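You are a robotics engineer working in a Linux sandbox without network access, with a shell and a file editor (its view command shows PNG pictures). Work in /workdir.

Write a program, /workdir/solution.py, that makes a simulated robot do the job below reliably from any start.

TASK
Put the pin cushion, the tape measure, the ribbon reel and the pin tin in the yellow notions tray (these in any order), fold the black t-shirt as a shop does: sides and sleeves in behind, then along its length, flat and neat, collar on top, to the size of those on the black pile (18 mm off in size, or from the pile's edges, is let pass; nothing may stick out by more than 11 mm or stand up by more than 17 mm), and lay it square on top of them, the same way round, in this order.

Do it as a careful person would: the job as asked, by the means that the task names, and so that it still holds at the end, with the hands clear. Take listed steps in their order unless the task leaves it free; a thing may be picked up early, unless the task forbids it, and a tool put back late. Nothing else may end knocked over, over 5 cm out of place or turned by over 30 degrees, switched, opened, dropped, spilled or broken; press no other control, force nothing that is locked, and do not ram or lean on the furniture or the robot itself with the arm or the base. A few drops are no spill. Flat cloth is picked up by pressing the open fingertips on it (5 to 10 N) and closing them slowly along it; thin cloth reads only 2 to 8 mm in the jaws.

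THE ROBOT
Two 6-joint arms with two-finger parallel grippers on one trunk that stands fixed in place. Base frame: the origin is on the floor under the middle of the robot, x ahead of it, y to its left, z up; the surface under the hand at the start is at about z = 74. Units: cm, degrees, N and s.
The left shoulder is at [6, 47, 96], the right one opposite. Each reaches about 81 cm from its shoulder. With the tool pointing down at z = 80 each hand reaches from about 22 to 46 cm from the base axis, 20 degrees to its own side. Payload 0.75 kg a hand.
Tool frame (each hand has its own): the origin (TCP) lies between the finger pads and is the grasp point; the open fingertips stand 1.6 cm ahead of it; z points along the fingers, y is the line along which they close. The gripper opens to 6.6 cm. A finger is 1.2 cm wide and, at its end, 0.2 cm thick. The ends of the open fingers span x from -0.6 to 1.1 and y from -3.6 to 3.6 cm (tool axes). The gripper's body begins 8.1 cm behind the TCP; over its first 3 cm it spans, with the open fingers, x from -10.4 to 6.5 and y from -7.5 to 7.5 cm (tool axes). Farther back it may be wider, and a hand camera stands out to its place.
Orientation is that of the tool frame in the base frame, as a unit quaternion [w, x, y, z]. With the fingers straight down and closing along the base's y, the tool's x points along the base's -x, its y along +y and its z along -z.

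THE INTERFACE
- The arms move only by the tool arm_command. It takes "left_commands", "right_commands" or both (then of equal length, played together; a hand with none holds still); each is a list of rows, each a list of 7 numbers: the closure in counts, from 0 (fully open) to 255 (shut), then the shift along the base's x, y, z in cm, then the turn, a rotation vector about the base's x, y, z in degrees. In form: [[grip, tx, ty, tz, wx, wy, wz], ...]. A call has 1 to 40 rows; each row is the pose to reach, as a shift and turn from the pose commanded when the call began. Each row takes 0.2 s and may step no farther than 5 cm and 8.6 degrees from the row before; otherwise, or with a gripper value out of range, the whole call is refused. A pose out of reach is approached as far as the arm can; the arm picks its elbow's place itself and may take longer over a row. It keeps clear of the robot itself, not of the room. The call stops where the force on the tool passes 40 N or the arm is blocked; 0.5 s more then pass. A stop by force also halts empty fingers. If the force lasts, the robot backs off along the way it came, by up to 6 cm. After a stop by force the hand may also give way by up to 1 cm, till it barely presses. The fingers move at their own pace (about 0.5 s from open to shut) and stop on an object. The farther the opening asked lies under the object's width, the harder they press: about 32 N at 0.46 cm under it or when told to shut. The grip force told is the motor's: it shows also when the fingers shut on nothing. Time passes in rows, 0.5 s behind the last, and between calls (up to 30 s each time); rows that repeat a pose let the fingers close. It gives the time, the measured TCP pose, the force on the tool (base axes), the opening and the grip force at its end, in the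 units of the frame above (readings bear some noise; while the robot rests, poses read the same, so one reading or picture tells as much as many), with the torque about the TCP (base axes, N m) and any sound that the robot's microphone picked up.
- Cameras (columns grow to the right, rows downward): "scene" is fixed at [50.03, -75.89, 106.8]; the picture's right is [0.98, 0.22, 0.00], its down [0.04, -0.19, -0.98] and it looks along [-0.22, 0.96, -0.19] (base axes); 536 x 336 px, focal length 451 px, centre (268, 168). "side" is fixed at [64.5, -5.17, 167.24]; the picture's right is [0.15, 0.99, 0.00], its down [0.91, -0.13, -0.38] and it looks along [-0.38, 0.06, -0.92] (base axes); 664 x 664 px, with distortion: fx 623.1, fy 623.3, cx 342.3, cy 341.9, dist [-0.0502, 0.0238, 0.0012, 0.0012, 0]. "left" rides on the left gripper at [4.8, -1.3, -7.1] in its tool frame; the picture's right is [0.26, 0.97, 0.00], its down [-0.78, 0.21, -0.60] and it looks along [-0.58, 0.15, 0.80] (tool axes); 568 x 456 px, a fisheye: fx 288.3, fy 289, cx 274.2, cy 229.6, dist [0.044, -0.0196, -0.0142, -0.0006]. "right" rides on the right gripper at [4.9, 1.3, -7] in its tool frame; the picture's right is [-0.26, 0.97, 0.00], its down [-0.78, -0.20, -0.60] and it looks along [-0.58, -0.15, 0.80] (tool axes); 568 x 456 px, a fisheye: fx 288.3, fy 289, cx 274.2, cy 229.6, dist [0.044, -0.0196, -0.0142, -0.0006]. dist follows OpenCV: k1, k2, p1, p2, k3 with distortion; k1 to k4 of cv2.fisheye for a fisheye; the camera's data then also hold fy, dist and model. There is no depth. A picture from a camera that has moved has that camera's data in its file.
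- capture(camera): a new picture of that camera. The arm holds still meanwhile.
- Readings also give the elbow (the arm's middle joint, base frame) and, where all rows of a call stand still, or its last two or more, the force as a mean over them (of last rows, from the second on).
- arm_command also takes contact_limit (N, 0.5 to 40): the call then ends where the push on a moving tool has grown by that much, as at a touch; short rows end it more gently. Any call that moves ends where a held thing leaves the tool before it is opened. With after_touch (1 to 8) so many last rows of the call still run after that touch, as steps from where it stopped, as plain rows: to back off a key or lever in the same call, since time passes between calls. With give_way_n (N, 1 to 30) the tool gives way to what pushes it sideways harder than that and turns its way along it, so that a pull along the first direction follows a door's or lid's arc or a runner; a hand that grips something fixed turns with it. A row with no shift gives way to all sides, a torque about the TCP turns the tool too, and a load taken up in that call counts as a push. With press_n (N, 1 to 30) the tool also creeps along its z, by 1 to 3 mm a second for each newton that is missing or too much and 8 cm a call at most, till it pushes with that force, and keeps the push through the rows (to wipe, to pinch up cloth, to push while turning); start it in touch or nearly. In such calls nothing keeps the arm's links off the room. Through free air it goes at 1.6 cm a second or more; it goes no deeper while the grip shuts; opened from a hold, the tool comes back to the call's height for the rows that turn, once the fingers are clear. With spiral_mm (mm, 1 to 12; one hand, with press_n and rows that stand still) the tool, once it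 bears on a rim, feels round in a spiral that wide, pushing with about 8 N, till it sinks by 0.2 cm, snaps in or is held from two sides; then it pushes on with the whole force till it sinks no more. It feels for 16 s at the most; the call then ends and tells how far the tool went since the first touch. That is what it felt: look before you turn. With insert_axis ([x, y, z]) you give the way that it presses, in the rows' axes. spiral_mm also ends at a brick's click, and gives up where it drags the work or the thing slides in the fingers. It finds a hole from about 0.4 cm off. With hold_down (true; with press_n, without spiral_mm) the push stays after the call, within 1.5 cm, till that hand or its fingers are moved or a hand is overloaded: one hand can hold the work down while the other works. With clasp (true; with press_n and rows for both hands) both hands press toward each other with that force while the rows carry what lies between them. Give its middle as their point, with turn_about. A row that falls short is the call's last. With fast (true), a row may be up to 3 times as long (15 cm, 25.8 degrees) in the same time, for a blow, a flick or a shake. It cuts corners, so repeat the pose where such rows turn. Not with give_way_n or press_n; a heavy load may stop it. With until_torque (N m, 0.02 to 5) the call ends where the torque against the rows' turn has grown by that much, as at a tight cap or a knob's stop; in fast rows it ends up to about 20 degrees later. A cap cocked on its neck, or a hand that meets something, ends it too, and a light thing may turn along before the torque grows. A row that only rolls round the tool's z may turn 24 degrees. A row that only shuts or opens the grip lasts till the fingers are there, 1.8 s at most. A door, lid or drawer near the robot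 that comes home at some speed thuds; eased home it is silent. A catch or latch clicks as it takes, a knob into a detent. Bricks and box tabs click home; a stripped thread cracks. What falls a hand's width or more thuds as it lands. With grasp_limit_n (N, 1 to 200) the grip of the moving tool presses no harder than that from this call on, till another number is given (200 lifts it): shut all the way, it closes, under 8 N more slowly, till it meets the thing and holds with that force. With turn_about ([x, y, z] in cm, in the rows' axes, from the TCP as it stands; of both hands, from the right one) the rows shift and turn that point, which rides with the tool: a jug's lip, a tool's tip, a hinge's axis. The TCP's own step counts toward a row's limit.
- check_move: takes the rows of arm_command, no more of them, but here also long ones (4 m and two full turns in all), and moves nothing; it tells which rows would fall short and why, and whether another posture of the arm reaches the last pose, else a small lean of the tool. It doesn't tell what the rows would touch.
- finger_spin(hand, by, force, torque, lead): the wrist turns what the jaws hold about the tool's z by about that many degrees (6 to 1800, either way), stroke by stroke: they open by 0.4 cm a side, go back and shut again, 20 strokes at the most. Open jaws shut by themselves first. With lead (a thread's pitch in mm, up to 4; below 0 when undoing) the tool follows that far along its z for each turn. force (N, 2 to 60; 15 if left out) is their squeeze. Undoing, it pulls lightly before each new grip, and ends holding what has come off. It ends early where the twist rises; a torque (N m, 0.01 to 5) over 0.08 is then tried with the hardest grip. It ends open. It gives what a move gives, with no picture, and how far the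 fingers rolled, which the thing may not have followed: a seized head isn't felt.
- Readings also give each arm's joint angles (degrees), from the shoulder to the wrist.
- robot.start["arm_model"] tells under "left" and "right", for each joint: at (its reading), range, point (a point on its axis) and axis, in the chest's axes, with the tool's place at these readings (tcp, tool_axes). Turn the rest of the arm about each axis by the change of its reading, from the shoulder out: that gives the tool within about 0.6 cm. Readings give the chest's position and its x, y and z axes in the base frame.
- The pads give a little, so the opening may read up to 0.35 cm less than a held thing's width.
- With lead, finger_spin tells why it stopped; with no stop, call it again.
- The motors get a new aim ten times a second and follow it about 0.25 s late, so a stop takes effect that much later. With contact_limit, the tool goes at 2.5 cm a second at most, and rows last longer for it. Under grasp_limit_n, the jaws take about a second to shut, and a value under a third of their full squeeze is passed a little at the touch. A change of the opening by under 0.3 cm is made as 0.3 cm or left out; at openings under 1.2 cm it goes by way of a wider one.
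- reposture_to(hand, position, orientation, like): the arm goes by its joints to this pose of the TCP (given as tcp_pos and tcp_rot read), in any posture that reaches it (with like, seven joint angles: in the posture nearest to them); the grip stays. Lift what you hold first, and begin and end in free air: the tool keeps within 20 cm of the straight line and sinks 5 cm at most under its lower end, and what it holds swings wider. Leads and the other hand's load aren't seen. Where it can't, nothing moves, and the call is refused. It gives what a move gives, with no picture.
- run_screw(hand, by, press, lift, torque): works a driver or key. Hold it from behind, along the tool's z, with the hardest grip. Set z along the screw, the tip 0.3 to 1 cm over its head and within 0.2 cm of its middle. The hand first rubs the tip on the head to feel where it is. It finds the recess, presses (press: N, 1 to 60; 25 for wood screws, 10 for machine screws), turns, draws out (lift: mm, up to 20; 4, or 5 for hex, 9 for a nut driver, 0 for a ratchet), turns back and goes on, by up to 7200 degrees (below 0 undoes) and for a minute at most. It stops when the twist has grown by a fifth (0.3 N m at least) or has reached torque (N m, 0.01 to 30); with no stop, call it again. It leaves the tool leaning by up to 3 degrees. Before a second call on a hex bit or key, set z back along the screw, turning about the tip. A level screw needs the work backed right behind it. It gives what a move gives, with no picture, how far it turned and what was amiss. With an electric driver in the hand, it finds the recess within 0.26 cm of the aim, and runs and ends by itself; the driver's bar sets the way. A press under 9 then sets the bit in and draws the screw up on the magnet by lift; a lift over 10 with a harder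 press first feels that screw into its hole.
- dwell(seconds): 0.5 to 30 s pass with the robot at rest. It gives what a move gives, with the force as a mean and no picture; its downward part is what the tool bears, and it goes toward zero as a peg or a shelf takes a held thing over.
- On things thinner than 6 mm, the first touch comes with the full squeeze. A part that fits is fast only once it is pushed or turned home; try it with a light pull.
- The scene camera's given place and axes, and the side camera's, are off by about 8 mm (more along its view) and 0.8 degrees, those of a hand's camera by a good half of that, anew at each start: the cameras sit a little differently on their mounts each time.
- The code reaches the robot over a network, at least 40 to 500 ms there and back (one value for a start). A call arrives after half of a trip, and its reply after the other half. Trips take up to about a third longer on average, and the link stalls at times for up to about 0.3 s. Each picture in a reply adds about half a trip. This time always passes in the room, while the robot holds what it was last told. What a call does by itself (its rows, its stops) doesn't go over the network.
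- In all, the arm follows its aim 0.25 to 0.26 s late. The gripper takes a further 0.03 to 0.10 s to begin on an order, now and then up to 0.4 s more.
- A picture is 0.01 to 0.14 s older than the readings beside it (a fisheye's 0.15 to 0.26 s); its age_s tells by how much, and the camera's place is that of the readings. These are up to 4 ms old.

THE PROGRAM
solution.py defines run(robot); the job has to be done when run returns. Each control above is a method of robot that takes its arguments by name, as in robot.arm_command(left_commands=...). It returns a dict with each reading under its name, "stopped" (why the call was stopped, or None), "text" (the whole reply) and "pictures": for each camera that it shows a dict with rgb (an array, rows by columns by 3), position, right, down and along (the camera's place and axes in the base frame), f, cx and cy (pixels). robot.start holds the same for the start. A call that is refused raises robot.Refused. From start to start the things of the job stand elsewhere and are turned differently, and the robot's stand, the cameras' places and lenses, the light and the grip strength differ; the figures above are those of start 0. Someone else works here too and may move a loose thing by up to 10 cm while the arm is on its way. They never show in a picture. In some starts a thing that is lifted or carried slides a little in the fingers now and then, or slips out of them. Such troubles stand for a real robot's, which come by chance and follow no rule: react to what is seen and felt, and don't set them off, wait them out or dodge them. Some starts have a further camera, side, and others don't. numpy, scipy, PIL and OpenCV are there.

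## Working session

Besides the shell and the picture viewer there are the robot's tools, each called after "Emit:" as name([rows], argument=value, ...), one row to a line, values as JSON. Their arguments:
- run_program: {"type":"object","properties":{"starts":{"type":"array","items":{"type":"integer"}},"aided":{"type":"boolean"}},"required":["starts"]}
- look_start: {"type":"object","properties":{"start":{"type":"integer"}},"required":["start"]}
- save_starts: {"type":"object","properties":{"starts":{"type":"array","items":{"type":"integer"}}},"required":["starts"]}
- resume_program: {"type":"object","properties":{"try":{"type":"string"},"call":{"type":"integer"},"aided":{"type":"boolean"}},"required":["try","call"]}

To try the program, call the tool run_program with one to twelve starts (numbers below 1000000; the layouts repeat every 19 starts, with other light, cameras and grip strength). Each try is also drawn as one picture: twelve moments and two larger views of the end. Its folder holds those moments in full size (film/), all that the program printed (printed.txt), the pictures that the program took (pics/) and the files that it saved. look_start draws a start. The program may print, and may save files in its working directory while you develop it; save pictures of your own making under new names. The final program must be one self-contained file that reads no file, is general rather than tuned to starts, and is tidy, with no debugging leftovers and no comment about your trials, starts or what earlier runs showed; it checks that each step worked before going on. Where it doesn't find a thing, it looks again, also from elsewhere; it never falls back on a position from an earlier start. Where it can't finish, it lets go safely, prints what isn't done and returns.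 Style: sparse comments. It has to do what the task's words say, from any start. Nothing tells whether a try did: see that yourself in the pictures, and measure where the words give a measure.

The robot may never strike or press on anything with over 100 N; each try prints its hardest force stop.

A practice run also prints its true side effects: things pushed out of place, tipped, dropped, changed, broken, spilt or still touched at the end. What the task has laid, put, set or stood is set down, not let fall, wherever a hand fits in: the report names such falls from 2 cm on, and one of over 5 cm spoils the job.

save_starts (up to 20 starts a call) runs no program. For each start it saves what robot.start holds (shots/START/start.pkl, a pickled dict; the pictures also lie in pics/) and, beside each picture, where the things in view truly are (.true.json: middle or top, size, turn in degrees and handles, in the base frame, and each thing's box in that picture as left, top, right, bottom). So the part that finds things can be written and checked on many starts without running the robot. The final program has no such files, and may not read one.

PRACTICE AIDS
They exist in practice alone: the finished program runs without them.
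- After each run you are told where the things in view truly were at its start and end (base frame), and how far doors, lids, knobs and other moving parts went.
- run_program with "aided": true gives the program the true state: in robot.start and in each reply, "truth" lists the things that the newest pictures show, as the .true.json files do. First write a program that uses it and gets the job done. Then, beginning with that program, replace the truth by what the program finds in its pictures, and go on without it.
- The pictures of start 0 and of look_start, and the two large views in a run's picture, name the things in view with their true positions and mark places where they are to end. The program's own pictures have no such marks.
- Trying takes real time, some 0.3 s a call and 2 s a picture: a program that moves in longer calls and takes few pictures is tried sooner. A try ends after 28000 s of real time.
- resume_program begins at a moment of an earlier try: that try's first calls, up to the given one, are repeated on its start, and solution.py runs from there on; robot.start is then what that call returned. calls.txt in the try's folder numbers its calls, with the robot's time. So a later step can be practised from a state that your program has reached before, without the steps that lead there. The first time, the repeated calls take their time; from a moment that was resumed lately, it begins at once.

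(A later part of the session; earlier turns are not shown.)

View /workdir/tmp/a.png

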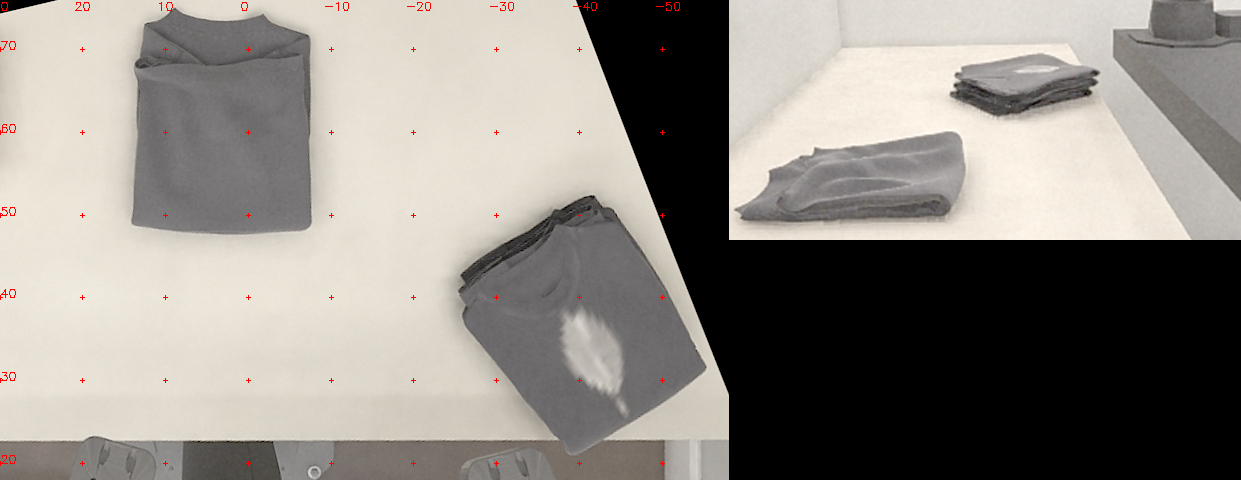

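```bash
cd /workdir; ls; ls dev tmp runs; wc -l dev/*.py
```

```text
__pycache__
dev
pics
runs
shots
solution.py
start0
tmp
dev:
_resume.py
a_motion.py
b_vision.py
base0.py
build.sh
c_notions.py
cal.py
cal2.py
cal3.py
cal4.py
cal5.py
cam.py
d_cloth.py
dbg.py
exp1.py
exp10.py
exp11.py
exp12.py
exp13.py
exp14.py
exp2.py
exp3.py
exp4.py
exp5.py
exp6.py
exp7.py
exp8.py
exp9.py
lib10.py
old_motion.py
resume.py
tex.py

runs:
003_start9
004_start0
005_start0
005_start10
005_start2
006_start1003
006_start1004
006_start101
006_start123456
006_start13
006_start15
006_start16
006_start2
006_start21
006_start6
006_start9
006_start999998
007_start0
007_start12
007_start3
007_start8
008_start1
008_start12
008_start15
008_start4
009_start1
009_start12
009_start4
010_start12
011_start12
012_start12
013_start12
014_start12
015_start12
016_start12
017_start12
018_start12
019_start12
020_start12
021_start12

tmp:
a.png
cov.py
fr.py
fr2.py
ld.py
lg.sh
m.png
m0.pkl
m12.pkl
m2.png
m3.pkl
m8.pkl
t.py
v.py
z.py
     2 dev/_resume.py
   251 dev/a_motion.py
   217 dev/b_vision.py
    58 dev/base0.py
   245 dev/c_notions.py
    65 dev/cal.py
    27 dev/cal2.py
    59 dev/cal3.py
    38 dev/cal4.py
    45 dev/cal5.py
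    39 dev/cam.py
   117 dev/d_cloth.py
    93 dev/dbg.py
    49 dev/exp1.py
    82 dev/exp10.py
    26 dev/exp11.py
    45 dev/exp12.py
    34 dev/exp13.py
    40 dev/exp14.py
    23 dev/exp2.py
    19 dev/exp3.py
    25 dev/exp4.py
    19 dev/exp5.py
    28 dev/exp6.py
    60 dev/exp7.py
    21 dev/exp8.py
    38 dev/exp9.py
    51 dev/lib10.py
   178 dev/old_motion.py
    12 dev/resume.py
    28 dev/tex.py
  2034 total
```

```bash
cd /workdir; cat dev/a_motion.py
```

```text
"""Clears the notions into their tray, folds the black t-shirt and lays it on the pile.

Poses are those of the fingertips, in the base frame, in cm and degrees.
"""
from itertools import combinations

import cv2
import numpy as np
from scipy import ndimage
from scipy.optimize import least_squares
from scipy.spatial.transform import Rotation as Rot

HANDS = ("left", "right")
SIDE = {"left": 1.0, "right": -1.0}
SHOULDER = {h: np.array([6.0, 47.0 * SIDE[h], 96.0]) for h in HANDS}
UPPER_ARM, FOREARM, HAND, TIP, JAWS = 30.58, 30.0, 20.0, 1.6, 6.6
SOFTNESS = np.array([0, 0.025, 0.009, 0.1, 0.04, 0])
FRICTION = np.array([0.05, 0.8, 0.35, 0.2, 0.2, 0.1])
OPEN, SHUT = 0.0, 255.0
STILL = (None, None, None)
TABLE = 74.0
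UP = np.array([0.0, 0.0, 1.0])
DOWN = Rot.from_matrix(np.diag([-1.0, 1.0, -1.0]))


class Trouble(Exception):
    """A step that could not be done."""


# ---------------------------------------------------------------- geometry

def norm(v):
    return float(np.linalg.norm(v))


def unit(v):
    return np.asarray(v, float) / (norm(v) + 1e-12)


def heading(v):
    return float(np.degrees(np.arctan2(v[1], v[0])))


def along(angle):
    return np.array([np.cos(np.radians(angle)), np.sin(np.radians(angle))])


def turned(points, angle):
    c, s = along(angle)
    return np.asarray(points, float) @ np.array([[c, s], [-s, c]])


def wrap(angle, period=360.0):
    return (angle + period / 2) % period - period / 2


def at(xy, z):
    return np.array([xy[0], xy[1], z], float)


def other(hand):
    return HANDS[1 - HANDS.index(hand)]


def radial(hand, p):
    return heading(np.asarray(p)[:2] - SHOULDER[hand][:2])


def distance(hand, p):
    return norm(np.asarray(p)[:2] - SHOULDER[hand][:2])


def swing(toward, tilt):
    c, s = along(toward)
    return Rot.from_rotvec(np.radians(tilt) * np.array([s, -c, 0.0]))


def tool(yaw=0.0, tilt=0.0, toward=None):
    """Fingers down and closing across the heading yaw, then swung by tilt toward a heading."""
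    return swing(yaw if toward is None else toward, tilt) * Rot.from_euler("z", yaw, degrees=True) * DOWN


def counts(width):
    return float(np.clip(SHUT * (1 - width / JAWS), OPEN, SHUT))


# ---------------------------------------------------------------- arms

class Posture:
    """The arm's joints for a fingertip pose; spare is the reach left over."""

    def __init__(self, hand, tip, rot):
        x, y, z = rot.as_matrix().T
        shoulder, wrist = SHOULDER[hand], tip - (HAND + TIP) * z
        w = wrist - shoulder
        r, d = np.hypot(w[0], w[1]), norm(w)
        lowest = np.radians(81.0)
        if np.arctan2(r, w[2]) > lowest:
            spare = FOREARM - np.hypot(max(r - UPPER_ARM * np.sin(lowest), 0.0), w[2] - UPPER_ARM * np.cos(lowest))
        else:
            spare = UPPER_ARM + FOREARM - d
        self.spare = min(spare, d - 14.0)
        cos = min((UPPER_ARM ** 2 + d * d - FOREARM ** 2) / (2 * UPPER_ARM * d), 1.0)
        upper = np.arctan2(r, w[2]) - np.arccos(cos)
        out, side = np.array([w[0], w[1], 0.0]) / r, np.array([-w[1], w[0], 0.0]) / r
        elbow = shoulder + UPPER_ARM * (np.sin(upper) * out + np.cos(upper) * UP)
        fore = unit(wrist - elbow)
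        under = fore[2] * out - (fore @ out) * UP
        twist = np.arctan2(z @ side, z @ under)
        hinge = np.cos(twist) * side - np.sin(twist) * under
        roll = np.arctan2(hinge @ x, hinge @ y)
        bend = np.arccos(fore[2]) - upper
        self.angles = np.degrees([np.arctan2(w[1], w[0]), upper, bend, twist, np.arccos(np.clip(fore @ z, -1, 1)), roll])
        self.axes = np.array([UP, side, side, fore, hinge, z])
        self.pivots = np.array([shoulder, shoulder, elbow, wrist, wrist, wrist])
        self.tip, self.rot = tip, rot

    def lack(self, margin=1.2):
        """How far the pose lies outside what the arm does with ease."""
        twist, pitch = self.angles[3:5]
        return max(margin - self.spare, 0) + 0.3 * (max(18 - pitch, 0) + max(pitch - 119, 0) + max(abs(twist) - 100, 0))

    def response(self, point):
        """Turn and shift of a point of the hand for one degree of each joint."""
        return np.radians(self.axes.T), np.radians(np.cross(self.axes, point - self.pivots).T)

    def changed(self, by):
        """The fingertip pose after small changes of the joints."""
        turn, shift = self.response(self.tip)
        return self.tip + shift @ by, Rot.from_rotvec(turn @ by) * self.rot

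    def sag(self):
        """How far the soft joints give under the hand's weight."""
        lever = self.tip - self.rot.apply([0, 0, 14.0]) - self.pivots
        return SOFTNESS * (np.cross(lever, -UP) * self.axes).sum(1)


def leaning(hand, tip, rot, margin=1.2):
    """The orientation rot, swung toward or away from the shoulder no more than the reach demands."""
    toward = radial(hand, tip)
    best, least = rot, np.inf
    for tilt in sorted(np.arange(-60.0, 100.0, 1.5), key=abs):
        swung = swing(toward, tilt) * rot
        lack = Posture(hand, tip, swung).lack(margin)
        if lack == 0:
            return swung
        if lack < least:
            best, least = swung, lack
    return best


def between(start, goal, step, turn):
    """Evenly spaced rows from start (left out) to goal, within the given shift and turn."""
    n, turns = 1, {}
    for h, (p, r, _) in goal.items():
        turns[h] = (r * start[h][1].inv()).as_rotvec()
        shift = norm(p - start[h][0]) + TIP * norm(turns[h])
        n = max(n, int(np.ceil(shift / step)), int(np.ceil(np.degrees(norm(turns[h])) / turn)))
    return [{h: (p + s * (goal[h][0] - p), Rot.from_rotvec(s * turns[h]) * r, g + s * (goal[h][2] - g))
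             for h, (p, r, g) in start.items()} for s in np.arange(1, n) / n] + [goal]


class Arms:
    """Moves the fingertips through waypoints, allowing for the joints' offsets, sag and friction."""

    def __init__(self, robot):
        self.robot = robot
        self.reply = robot.start
        self.offsets = {h: np.zeros(6) for h in HANDS}
        self.grip = {h: OPEN for h in HANDS}
        self.aim, self.sent, self.lead = {}, {}, {}
        for h in HANDS:
            self.take_over(h)

    def take_over(self, hand):
        """Goes on from where the hand has got to."""
        posture = Posture(hand, *self.reading(hand))
        self.aim[hand], self.sent[hand] = posture.changed(self.offsets[hand]), posture.changed(-posture.sag())
        self.lead[hand] = np.zeros(6)

    def reading(self, hand):
        w, x, y, z = self.reply[hand + "_tcp_rot"]
        rot = Rot.from_quat([x, y, z, w])
        return np.array(self.reply[hand + "_tcp_pos"], float) + rot.apply([0, 0, TIP]), rot

    def tip(self, hand):
        return Posture(hand, *self.reading(hand)).changed(self.offsets[hand])[0]

    def width(self, hand):
        return float(self.reply[hand + "_gripper_width"])

    def force(self, hand):
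        return np.array(self.reply[hand + "_force"], float)

    def move(self, paths, step=4.2, turn=7.5, rest=0, **options):
        """paths: per hand, waypoints (tip, rot, grip), where None keeps the value before. True if all were reached."""
        pace = 3 if options.get("fast") else 1
        rows = [{h: (*self.aim[h], self.grip[h]) for h in paths}]
        for i in range(max(map(len, paths.values()))):
            goal = {}
            for h, path in paths.items():
                point = path[i] if i < len(path) else STILL
                p, r, g = (old if new is None else new for new, old in zip(point, rows[-1][h]))
                p = np.asarray(p, float)
                goal[h] = (p, r if point[0] is None and point[1] is None else leaning(h, p, r), g)
            for row in between(rows[-1], goal, step, turn):
                if row is not goal:
                    row = {h: (p, leaning(h, p, r, 0.6), g) for h, (p, r, g) in row.items()}
                rows += between(rows[-1], row, 4.6 * pace, 8.0 * pace)
        sent = [{h: (*self.sent[h], self.grip[h]) for h in paths}]
        angles = {h: Posture(h, *self.aim[h]).angles for h in paths}
        for row in rows[1:] + rest * rows[-1:]:
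            command = {}
            for h, (p, r, g) in row.items():
                posture = Posture(h, p, r)
                self.lead[h] = np.clip(self.lead[h] + wrap(posture.angles - angles[h]) / 0.3, -1, 1)
                angles[h], self.aim[h] = posture.angles, (p, r)
                command[h] = (*posture.changed(FRICTION * self.lead[h] - posture.sag() - self.offsets[h]), g)
            sent += between(sent[-1], command, 4.95 * pace, 8.55 * pace)
        done = all(self.play(sent[first:first + 40], options) for first in range(1, len(sent), 40))
        if not done:
            for h in paths:
                self.take_over(h)
        return done

    def play(self, rows, options):
        commands = {}
        for h in rows[0]:
            p0, r0 = self.sent[h]
            tcp0 = p0 - r0.apply([0, 0, TIP])
            commands[h + "_commands"] = [
                np.r_[g, p - r.apply([0, 0, TIP]) - tcp0, (r * r0.inv()).as_rotvec(degrees=True)].tolist()
                for p, r, g in (row[h] for row in rows)]
        self.reply = self.robot.arm_command(**commands, **options)
        done = not self.reply["stopped"] and "out of reach" not in self.reply["text"]
        for h, (p, r, self.grip[h]) in rows[-1].items():
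            tip, rot = self.reading(h)
            self.sent[h] = p, r
            done &= norm(tip - p) < 4.5 and (rot * r.inv()).magnitude() < np.radians(11)
        return done

    def go(self, hand, tip=None, rot=None, grip=None, **options):
        return self.move({hand: [(tip, rot, grip)]}, **options)

    def reach(self, hand, tip, rot=None, grip=None, within=0.35):
        """Goes to a place and makes up for what is left of the way."""
        done = self.go(hand, tip, rot, grip, step=3.0)
        miss = tip - self.tip(hand)
        if done and norm(miss) > within:
            done = self.go(hand, tip + np.clip(miss, -1, 1))
        return done
```

```bash
cd /workdir; cat dev/b_vision.py
```

```text
# ---------------------------------------------------------------- cameras

class Chart:
    """A grid over a part of the table, indexed [x, y]."""

    def __init__(self, x0, x1, y0, y1, cell):
        self.origin, self.cell = np.array([x0, y0], float), cell
        self.xy = np.stack(np.meshgrid(np.arange(x0, x1, cell), np.arange(y0, y1, cell), indexing="ij"), -1)
        self.x, self.y = self.xy[..., 0], self.xy[..., 1]

    @classmethod
    def around(cls, p, half, cell):
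        return cls(p[0] - half, p[0] + half, p[1] - half, p[1] + half, cell)

    def disc(self, radius):
        n = int(round(radius / self.cell))
        return (np.hypot(*np.mgrid[-n:n + 1, -n:n + 1]) <= n + 0.3).astype(np.uint8)

    def grown(self, mask, by):
        change = cv2.dilate if by > 0 else cv2.erode
        return change(mask.astype(np.uint8), self.disc(abs(by))) > 0

    def area(self, mask):
        return float(mask.sum()) * self.cell ** 2

    def blobs(self, mask, least):
        """The connected parts of a mask with their holes filled, largest first."""
        labels, count = ndimage.label(mask)
        sizes = np.bincount(labels.ravel(), minlength=count + 1)[1:] * self.cell ** 2
        return [ndimage.binary_fill_holes(labels == i + 1) for i in np.argsort(-sizes) if sizes[i] >= least]

    def box(self, mask):
        """Middle, heading of the longer side, length and width of the smallest rectangle round a mask."""
        middle, (a, b), angle = cv2.minAreaRect(self.xy[mask].astype(np.float32))
        return np.array(middle), wrap(angle + 90 * (b > a), 180), max(a, b) + self.cell, min(a, b) + self.cell

    def sample(self, image, points):
        index = (np.asarray(points, float) - self.origin) / self.cell
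        return ndimage.map_coordinates(image.astype(np.float32), np.moveaxis(index, -1, 0), order=1, mode="nearest")


class Picture:
    """A picture from a hand's fisheye camera."""

    def __init__(self, data, hand, tip, rot):
        self.hand, self.rgb = hand, np.ascontiguousarray(data["rgb"])
        self.focal, self.centre = np.array([data["f"], data["fy"]]), np.array([data["cx"], data["cy"]]) - 0.5
        self.lens = np.r_[np.asarray(data["dist"])[::-1], 1.0]
        self.read_place = np.array(data["position"], float)
        self.read_axes = np.array([data["right"], data["down"], data["along"]], float)
        turn, shift = Posture(hand, tip, rot).response(self.read_place)
        mount = rot.as_matrix()
        self.turn, self.shift = np.hstack([turn, np.radians(mount), 0 * mount]), np.hstack([shift, 0 * mount, mount])

    def correct(self, errors):
        """errors: six joint offsets, then the turn and the shift of the camera on its mount."""
        self.place = self.read_place + self.shift @ errors
        self.axes = Rot.from_rotvec(self.turn @ errors).apply(self.read_axes)

    def prepare(self, errors, clear):
        self.correct(errors)
        self.clear, self.white = clear, np.ones(3, np.float32)
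        colour, seen = self.top(Chart(32, 80, -80, 45, 1.5), TABLE)
        colour = colour[seen & (colour.min(-1) > 0.55 * colour.max(-1))]
        if len(colour):
            bright = colour.sum(1)
            self.white = np.median(colour[bright >= 0.7 * np.percentile(bright, 90)], axis=0)
        return self

    def pixels(self, points):
        p = (points - self.place) @ self.axes.T
        r = np.hypot(p[..., 0], p[..., 1]) + 1e-9
        angle = np.arctan2(r, p[..., 2])
        scale = np.where(angle < 1.25, angle * np.polyval(self.lens, angle ** 2), 9.0) / r
        return p[..., :2] * scale[..., None] * self.focal + self.centre

    def rays(self, pixels):
        p = (pixels - self.centre) / self.focal
        angle = r = np.hypot(p[:, 0], p[:, 1]) + 1e-9
        for _ in range(12):
            angle = r / np.polyval(self.lens, angle ** 2)
        return np.c_[p * (np.sin(angle) / r)[:, None], np.cos(angle)]

    def top(self, chart, z):
        """The view from above of the plane at height z: colours relative to the table's, and what is in sight."""
        uv = self.pixels(np.dstack([chart.xy, np.full(chart.x.shape, z)])).astype(np.float32)
        colour = cv2.remap(self.rgb, uv, None, cv2.INTER_LINEAR).astype(np.float32) / self.white
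        return colour, cv2.remap(self.clear, uv, None, cv2.INTER_NEAREST) > 0


def matched_rays(pictures, clear):
    """Pairs of pictures and the rays, in camera axes, of features that both show."""
    sift, features = cv2.SIFT_create(600, contrastThreshold=0.02), []
    for p in pictures:
        points, codes = sift.detectAndCompute(cv2.cvtColor(p.rgb, cv2.COLOR_RGB2GRAY), clear[p.hand])
        if len(points) > 5:
            codes = np.sqrt(codes / codes.sum(1, keepdims=True))
            features.append((pictures.index(p), p.rays(np.array([k.pt for k in points])), codes))
    pairs, rays = [], []
    for (i, rays_i, codes_i), (j, rays_j, codes_j) in combinations(features, 2):
        if norm(pictures[i].read_place - pictures[j].read_place) > 4:
            gap = np.sqrt(np.maximum(2 - 2 * codes_i @ codes_j.T, 0))
            best = gap.argmin(1)
            first, second = np.partition(gap, 1, axis=1)[:, :2].T
            for k in np.flatnonzero((first < 0.75 * second) & (gap.argmin(0)[best] == np.arange(len(best)))):
                pairs.append((i, j))
                rays.append((rays_i[k], rays_j[best[k]]))
    return np.array(pairs, int).reshape(-1, 2), np.array(rays).reshape(-1, 2, 3)


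def fit_errors(pictures, clear):
    """The errors of joints and camera mounts that make matched rays meet, and how many then do."""
    pairs, rays = matched_rays(pictures, clear)
    spread = np.tile([0.5, 0.4, 0.6, 2, 2, 2, 0.4, 0.4, 0.4, 0.3, 0.3, 0.3], 2)

    def misses(errors):
        for p in pictures:
            p.correct(errors.reshape(2, 12)[HANDS.index(p.hand)])
        places, axes = np.array([p.place for p in pictures]), np.array([p.axes for p in pictures])
        a, b = np.einsum("nki,nkij->knj", rays, axes[pairs])
        base = places[pairs[:, 0]] - places[pairs[:, 1]]
        na, nb = np.cross(base, a), np.cross(base, b)
        return pictures[0].focal[0] * (na * b).sum(1) / np.sqrt((na * na + nb * nb).sum(1))

    def cost(errors, scale):
        miss = misses(errors) / scale
        return np.r_[0.7 * np.sign(miss) * np.sqrt(np.log1p(miss ** 2)), errors / spread]

    errors = np.zeros(24)
    for scale in (8, 4, 2, 1, 0.6):
        errors = least_squares(cost, errors, args=(scale,), max_nfev=6).x
    return dict(zip(HANDS, errors.reshape(2, 12))), int((np.abs(misses(errors)) < 1).sum())


class Eyes:
    """Takes pictures with the hands' cameras, which it first calibrates together with the arms."""

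    TOUR = [((38, 52, 104), 10, -5, 10), ((46, 40, 96), -50, 15, 20), ((40, 30, 108), 20, -15, 20),
            ((45, 22, 100), 60, -10, 60), ((30, 18, 94), -20, 25, -20), ((40, 20, 93), -100, 0, 0),
            ((44, 18, 97), -60, -12, -60), ((33, 14, 112), -15, 0, 0)]

    def __init__(self, arms):
        self.arms = arms

    def shot(self, hand):
        return Picture(self.arms.robot.capture(camera=hand)["pictures"][hand], hand, *self.arms.reading(hand))

    def calibrate(self):
        pictures = []
        for lift in (0, 5):
            for (x, y, z), yaw, tilt, toward in self.TOUR:
                self.arms.move({h: [((x, s * y, z + lift), tool(s * yaw, tilt, s * toward), OPEN)]
                                for h, s in SIDE.items()}, rest=3)
                pictures += [self.shot(h) for h in HANDS]
            self.clear = {h: self.past_fingers([p.rgb for p in pictures if p.hand == h]) for h in HANDS}
            self.errors, matches = fit_errors(pictures, self.clear)
            if matches > 250:
                break
        self.arms.offsets = {h: self.errors[h][:6] for h in HANDS}
        return [p.prepare(self.errors[p.hand], self.clear[p.hand]) for p in pictures]

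    @staticmethod
    def past_fingers(images):
        """The pixels that the open fingers and the lens's rim leave free: those are dark in all pictures."""
        grey = [cv2.GaussianBlur(image.max(2), (0, 0), 1.2) for image in images]
        brightest = np.max([g / np.percentile(g, 90) for g in grey], axis=0)
        blind = cv2.dilate((brightest < 0.55).astype(np.uint8), np.ones((9, 9)))
        blind[[0, 1, -2, -1], :] = blind[:, [0, 1, -2, -1]] = 1
        return 1 - blind

    def picture(self, hand):
        return self.shot(hand).prepare(self.errors[hand], self.clear[hand])

    def look(self, poses):
        """Brings the open hands to poses {hand: (tip, rot)} and takes a picture with each."""
        self.arms.move({h: [(p, r, OPEN)] for h, (p, r) in poses.items()}, rest=2)
        return [self.picture(h) for h in poses]

    def look_at(self, hand, xy, height, yaw):
        """A picture from a camera about that high over the table, with xy between the fingers."""
        return self.look({hand: (at(xy - 0.1 * height * along(yaw), TABLE + height - 9), tool(yaw))})[0]


def shade(colour):
    return colour.mean(-1)


def pale(colour):
    return (shade(colour) > 0.6) & (colour.min(-1) > 0.75 * colour.max(-1))


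def dark(colour):
    return (shade(colour) < 0.56) & (colour.max(-1) - colour.min(-1) < 0.17)


def votes(pictures, chart, z, test):
    """For each cell, the share of the pictures that see it in which it passes the test, and their number."""
    views = [p.top(chart, z) for p in pictures]
    count = np.sum([seen for _, seen in views], axis=0)
    return np.sum([test(colour) & seen for colour, seen in views], axis=0) / np.maximum(count, 1), count


def table_edges(pictures):
    """x of the table's near edge and y of its left end."""
    chart = Chart(14, 80, -45, 56, 0.25)
    share, count = votes(pictures, chart, TABLE, lambda colour: ~dark(colour))
    top, seen = (share > 0.6) & (count > 0), count > 0
    middle = np.abs(chart.y[0]) < 40
    rows = top[:, middle].sum(1) / np.maximum(seen[:, middle].sum(1), 1)
    off = np.flatnonzero((rows < 0.3) & (chart.x[:, 0] < 42))
    near = chart.x[off[-1] + 1, 0] if len(off) else chart.x[0, 0]
    deep = chart.x[:, 0] > near + 4
    columns = top[deep].sum(0) / np.maximum(seen[deep].sum(0), 1)
    off = np.flatnonzero((columns < 0.4) & (chart.y[0] > 30))
    return near, chart.y[0, off[0] if len(off) else -1]
```

```bash
cd /workdir; cat dev/c_notions.py
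```

```text
# ---------------------------------------------------------------- notions and tray

def red(c):
    return (c[..., 0] > 2 * c[..., 1:].max(-1)) & (c[..., 0] > 0.3)


def teal(c):
    return (c[..., 1] > 1.45 * c[..., 0]) & (c[..., 2] > 0.8 * c[..., 1]) & (c[..., 2] < 1.13 * c[..., 1]) & (c[..., 1] > 0.3)


def blue(c):
    return (c[..., 2] > 1.2 * c[..., 0]) & (c[..., 2] > 1.13 * c[..., 1]) & (c[..., 2] > 0.45)


def yellow(c):
    return (c[..., 2] < 0.6 * c[..., 1]) & (c[..., 1] > 0.6 * c[..., 0]) & (c[..., 0] > 0.5)


# name: colour, height of the middle of the coloured part, area from above
NOTIONS = {"pin cushion": (red, 2.0, 16.5), "tape measure": (teal, 1.1, 20.0),
           "ribbon reel": (None, 2.2, 18.0), "pin tin": (blue, 1.0, 17.5)}
TRAY_HALF, TRAY_RIM, TRAY_FLOOR, TRAY_SPOT = 8.5, 3.0, 0.4, 3.4


def reel_in(picture, chart):
    """The reel shows as a small dark hole in a white disc."""
    colour, seen = picture.top(chart, TABLE + NOTIONS["ribbon reel"][1])
    n = len(chart.disc(2.0)) // 2
    radius = np.hypot(*np.mgrid[-n:n + 1, -n:n + 1]) * chart.cell
    hole, rim, disc = radius < 0.35, (radius > 0.7) & (radius < 0.95), (radius > 0.7) & (radius < 1.95)
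    grey = shade(colour)
    white = (grey > 0.75) & (colour.min(-1) > 0.75 * colour.max(-1)) & seen
    contrast = cv2.erode(grey, rim.astype(np.uint8)) - cv2.filter2D(grey, -1, hole / hole.sum())
    contrast[~seen | (cv2.filter2D(white.astype(np.float32), -1, disc / disc.sum()) < 0.85)] = 0
    if contrast.max() < 0.15:
        return None
    peak = chart.xy.reshape(-1, 2)[contrast.argmax()]
    near = (np.linalg.norm(chart.xy - peak, axis=-1) < 0.6) & (contrast > 0.5 * contrast.max())
    return chart.xy[near].mean(0), 0.0


def notion_in(picture, chart, name):
    test, height, area = NOTIONS[name]
    if test is None:
        return reel_in(picture, chart)
    colour, seen = picture.top(chart, TABLE + height)
    patch = chart.grown(chart.grown(test(colour) & seen, 0.6), -0.6)
    for blob in chart.blobs(patch, 0.4 * area):
        if 0.65 * area < chart.area(blob) < 2.2 * area and seen[chart.grown(blob, 0.3)].all():
            return chart.xy[blob].mean(0), chart.box(blob)[1]
    return None


def tray_in(picture, chart):
    colour, seen = picture.top(chart, TABLE + TRAY_RIM / 2)
    for blob in chart.blobs(yellow(colour) & seen, 100)[:1]:
        middle, yaw, length, width = chart.box(blob)
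        if 2 * TRAY_HALF - 0.8 < width and length < 2 * TRAY_HALF + 3.5 and chart.area(blob) > 0.8 * length * width:
            return middle, yaw
    return None


def best_sighting(pictures, find):
    """Of what find() makes of each picture, that which was seen most nearly from above."""
    found = [(p, find(p)) for p in pictures]
    found = [(norm(p.place[:2] - f[0]) / (p.place[2] - TABLE), f) for p, f in found if f]
    if len(found) > 2:
        middle = np.median([f[0] for _, f in found], axis=0)
        found = [item for item in found if norm(item[1][0] - middle) < 3] or found
    return min(found, key=lambda item: item[0])[1] if found else None


def off_square(points, middle, yaw, half):
    """Distance of points from a square; negative inside."""
    d = np.abs(turned(np.asarray(points) - middle, -yaw)) - half
    return np.linalg.norm(np.maximum(d, 0), axis=-1) + np.minimum(d.max(-1), 0)


class Notions:
    """The left hand's work: notions into the tray, and the tray out of the shirt's way and back."""

    hand = "left"

    def __init__(self, arms, eyes, pictures, near, left_end):
        self.arms, self.eyes = arms, eyes
        self.chart = Chart(near, near + 58, -25, left_end, 0.2)
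        self.aside = left_end - TRAY_HALF - 1.5
        self.things = {n: best_sighting(pictures, lambda p: notion_in(p, self.chart, n)) for n in NOTIONS}
        self.tray = best_sighting(pictures, lambda p: tray_in(p, self.chart))
        self.home = None

    def search(self, what, find, guess):
        """Looks where a thing was last seen, then from elsewhere."""
        views = [] if guess is None else [(guess[0], 30, radial(self.hand, guess[0]) + 20), (guess[0], 36, -5)]
        views += [((42, 12), 40, -15), ((55, 28), 38, -10), ((36, 30), 40, 10), ((56, 6), 38, -40)]
        for xy, height, yaw in views:
            found = find(self.eyes.look_at(self.hand, np.array(xy, float), height, yaw))
            if found:
                return found
        raise Trouble("the %s is not to be seen" % what)

    def find(self, name):
        self.things[name] = self.search(name, lambda p: notion_in(p, self.chart, name), self.things[name])
        return self.things[name]

    def find_tray(self):
        middle, yaw = self.search("tray", lambda p: tray_in(p, self.chart), self.tray)
        known = self.tray[1] if self.tray else 0.0
        self.tray = middle, known + wrap(yaw - known, 90)
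        self.home = self.home or self.tray
        return self.tray

    def in_tray(self, name):
        return self.things[name] is not None and off_square(self.things[name][0], *self.tray, TRAY_HALF) < -1.5

    def loose(self):
        return [n for n in NOTIONS if not self.in_tray(n)]

    def clear_away(self):
        self.find_tray()
        for name in NOTIONS:
            if self.things[name] is None:
                self.find(name)
        for _ in range(12):
            blocking = self.make_room()
            if not self.loose():
                for name in NOTIONS:
                    self.things[name] = notion_in(self.above_tray(name), self.chart, name) or self.find(name)
            if self.loose():
                self.put_in_tray((blocking or self.loose())[0])
            elif not blocking:
                return
        raise Trouble("not in the tray: " + ", ".join(self.loose()))

    def above_tray(self, name):
        if name == next(iter(NOTIONS)):
            self.check = self.eyes.look_at(self.hand, self.tray[0], 30, radial(self.hand, self.tray[0]) + 15)
        return self.check

    def make_room(self):
        """Slides the tray to the far left, unless notions lie in the way: those are returned."""
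        middle, yaw = self.tray
        if middle[1] > min(self.aside, 38) - 2.5 and abs(wrap(yaw, 90)) < 15 and middle[0] > 57:
            return []
        blocking = None
        for x in (64, 66, 62, 68, 60):
            goal, turn = np.array([x, min(self.aside, 40)]), wrap(-yaw, 90)
            swept = [(middle + s * (goal - middle), yaw + s * turn) for s in np.linspace(0.1, 1, 10)]
            blocking = [n for n in self.loose() if min(off_square(self.things[n][0], *t, TRAY_HALF) for t in swept) < 3.2]
            if not blocking:
                self.slide_tray(goal, yaw + turn, 2.0)
                break
        return blocking

    def put_back_tray(self):
        if self.home and (norm(self.tray[0] - self.home[0]) > 1.5 or abs(self.tray[1] - self.home[1]) > 8):
            self.find_tray()
            self.slide_tray(*self.home, 1.5)

    def slide_tray(self, goal, goal_yaw, within):
        hand, arms = self.hand, self.arms
        for _ in range(4):
            middle, yaw = self.tray
            turn = goal_yaw - yaw
            if norm(goal - middle) < within and abs(turn) < 8:
                return
            walls = [(middle + 8.3 * along(n), goal + 8.3 * along(n + turn), n) for n in yaw + 90 * np.arange(4)]
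            start, end, normal = min(walls, key=lambda w: max(distance(hand, w[0]), distance(hand, w[1])))
            closing = radial(hand, start) + wrap(normal + 90 - radial(hand, start), 180)
            z, spin = TABLE + 1.0, Rot.from_euler("z", turn, degrees=True)
            rot = leaning(hand, at(start, z), tool(closing))
            rot = spin.inv() * leaning(hand, at(end, z), spin * rot)
            arms.go(hand, at(start, z + 6), rot, counts(2.6))
            arms.reach(hand, at(start, z))
            arms.go(hand, grip=SHUT, grasp_limit_n=200)
            if 0.05 < arms.width(hand) < 1.5:
                arms.go(hand, at(end, z + 0.6), spin * rot, step=1.6, turn=3)
                arms.reach(hand, at(end, z))
                self.tray = goal, goal_yaw
            arms.go(hand, grip=counts(2.6))
            arms.go(hand, arms.aim[hand][0] + 7 * UP)
            self.find_tray()
        if norm(goal - self.tray[0]) > 2.5 * within or abs(goal_yaw - self.tray[1]) > 22:
            raise Trouble("the tray could not be slid to its place")

    def free_spot(self):
        """The farthest free quarter of the tray that the hand reaches."""
        middle, yaw = self.tray
        taken = [self.things[n][0] for n in NOTIONS if self.in_tray(n)]
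        spots = [middle + turned([TRAY_SPOT, TRAY_SPOT], yaw + 90 * k) for k in range(4)]
        room = [min([norm(s - t) for t in taken] + [5.5]) for s in spots]
        reach = [distance(self.hand, s) for s in spots]
        return spots[max(range(4), key=lambda k: (reach[k] < 67, room[k], reach[k]))]

    def grasp_for(self, name, spot):
        """Yaw and tilt of the tool that keep the fingers off the neighbours and reach both places."""
        hand = self.hand
        xy, axis = self.things[name]
        outward = radial(hand, xy)
        turns = wrap(axis - outward, 90) + np.array([0, -90, 90]) if name == "pin tin" else np.arange(-90, 91, 10)
        others = [self.things[n][0] for n in NOTIONS if n != name]
        options = []
        for yaw in outward + turns:
            fingers = xy + np.outer([-4.3, 4.3], along(yaw + 90))
            room = min([norm(f - o) - 2.7 for f in fingers for o in others] + [*off_square(fingers, *self.tray, TRAY_HALF), 1.8])
            for tilt in range(0, 36, 3):
                poses = (at(xy, TABLE), tool(yaw, tilt)), (at(spot, TABLE), tool(radial(hand, spot), tilt))
                lack = sum(Posture(hand, *pose).lack(1.6) for pose in poses)
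                options.append((lack - room + 0.004 * abs(yaw - outward) + 0.02 * tilt, yaw, tilt))
        return min(options)[1:]

    def put_in_tray(self, name):
        hand, arms = self.hand, self.arms
        spot, z = self.free_spot(), TABLE + 0.55
        for _ in range(4):
            before = self.things[name][0]
            yaw, tilt = self.grasp_for(name, spot)
            back = -tool(yaw, tilt).apply([0, 0, 1.0])
            picture, = self.eyes.look({hand: (at(before, z) + 10 * back, tool(yaw, tilt))})
            self.things[name] = notion_in(picture, Chart.around(before, 14, 0.1), name) or self.find(name)
            if norm(self.things[name][0] - before) < 1.5:
                break
        if self.in_tray(name):
            return
        yaw, tilt = self.grasp_for(name, spot)
        ahead = 0.6 * np.tan(np.radians(tilt))
        grasp = at(self.things[name][0] + ahead * along(yaw), z + 0.01 * tilt)
        arms.reach(hand, grasp + 3.5 * UP, tool(yaw, tilt))
        arms.go(hand, arms.aim[hand][0] - 3.5 * UP, step=2)
        arms.go(hand, grip=SHUT, grasp_limit_n=22)
        width, height = arms.width(hand), arms.tip(hand)[2]
        if 2.8 < width < 5.8:
            yaw = radial(hand, spot)
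            goal = at(spot + ahead * along(yaw), height + TRAY_FLOOR)
            over = height + TRAY_RIM + 1.2
            carried = arms.move({hand: [(at(grasp, over), None, None), (at(goal, over), tool(yaw, tilt), None)]}, step=3.2)
            if carried and arms.width(hand) > 2.5:
                arms.go(hand, goal - 0.15 * UP, step=2)
                self.things[name] = spot, 0.0
            elif arms.width(hand) > 2.5:
                arms.go(hand, at(arms.tip(hand), height), contact_limit=8)
        arms.go(hand, grip=counts(width + 1.2) if width > 2.8 else OPEN)
        arms.go(hand, at(arms.aim[hand][0], TABLE + 9))
```

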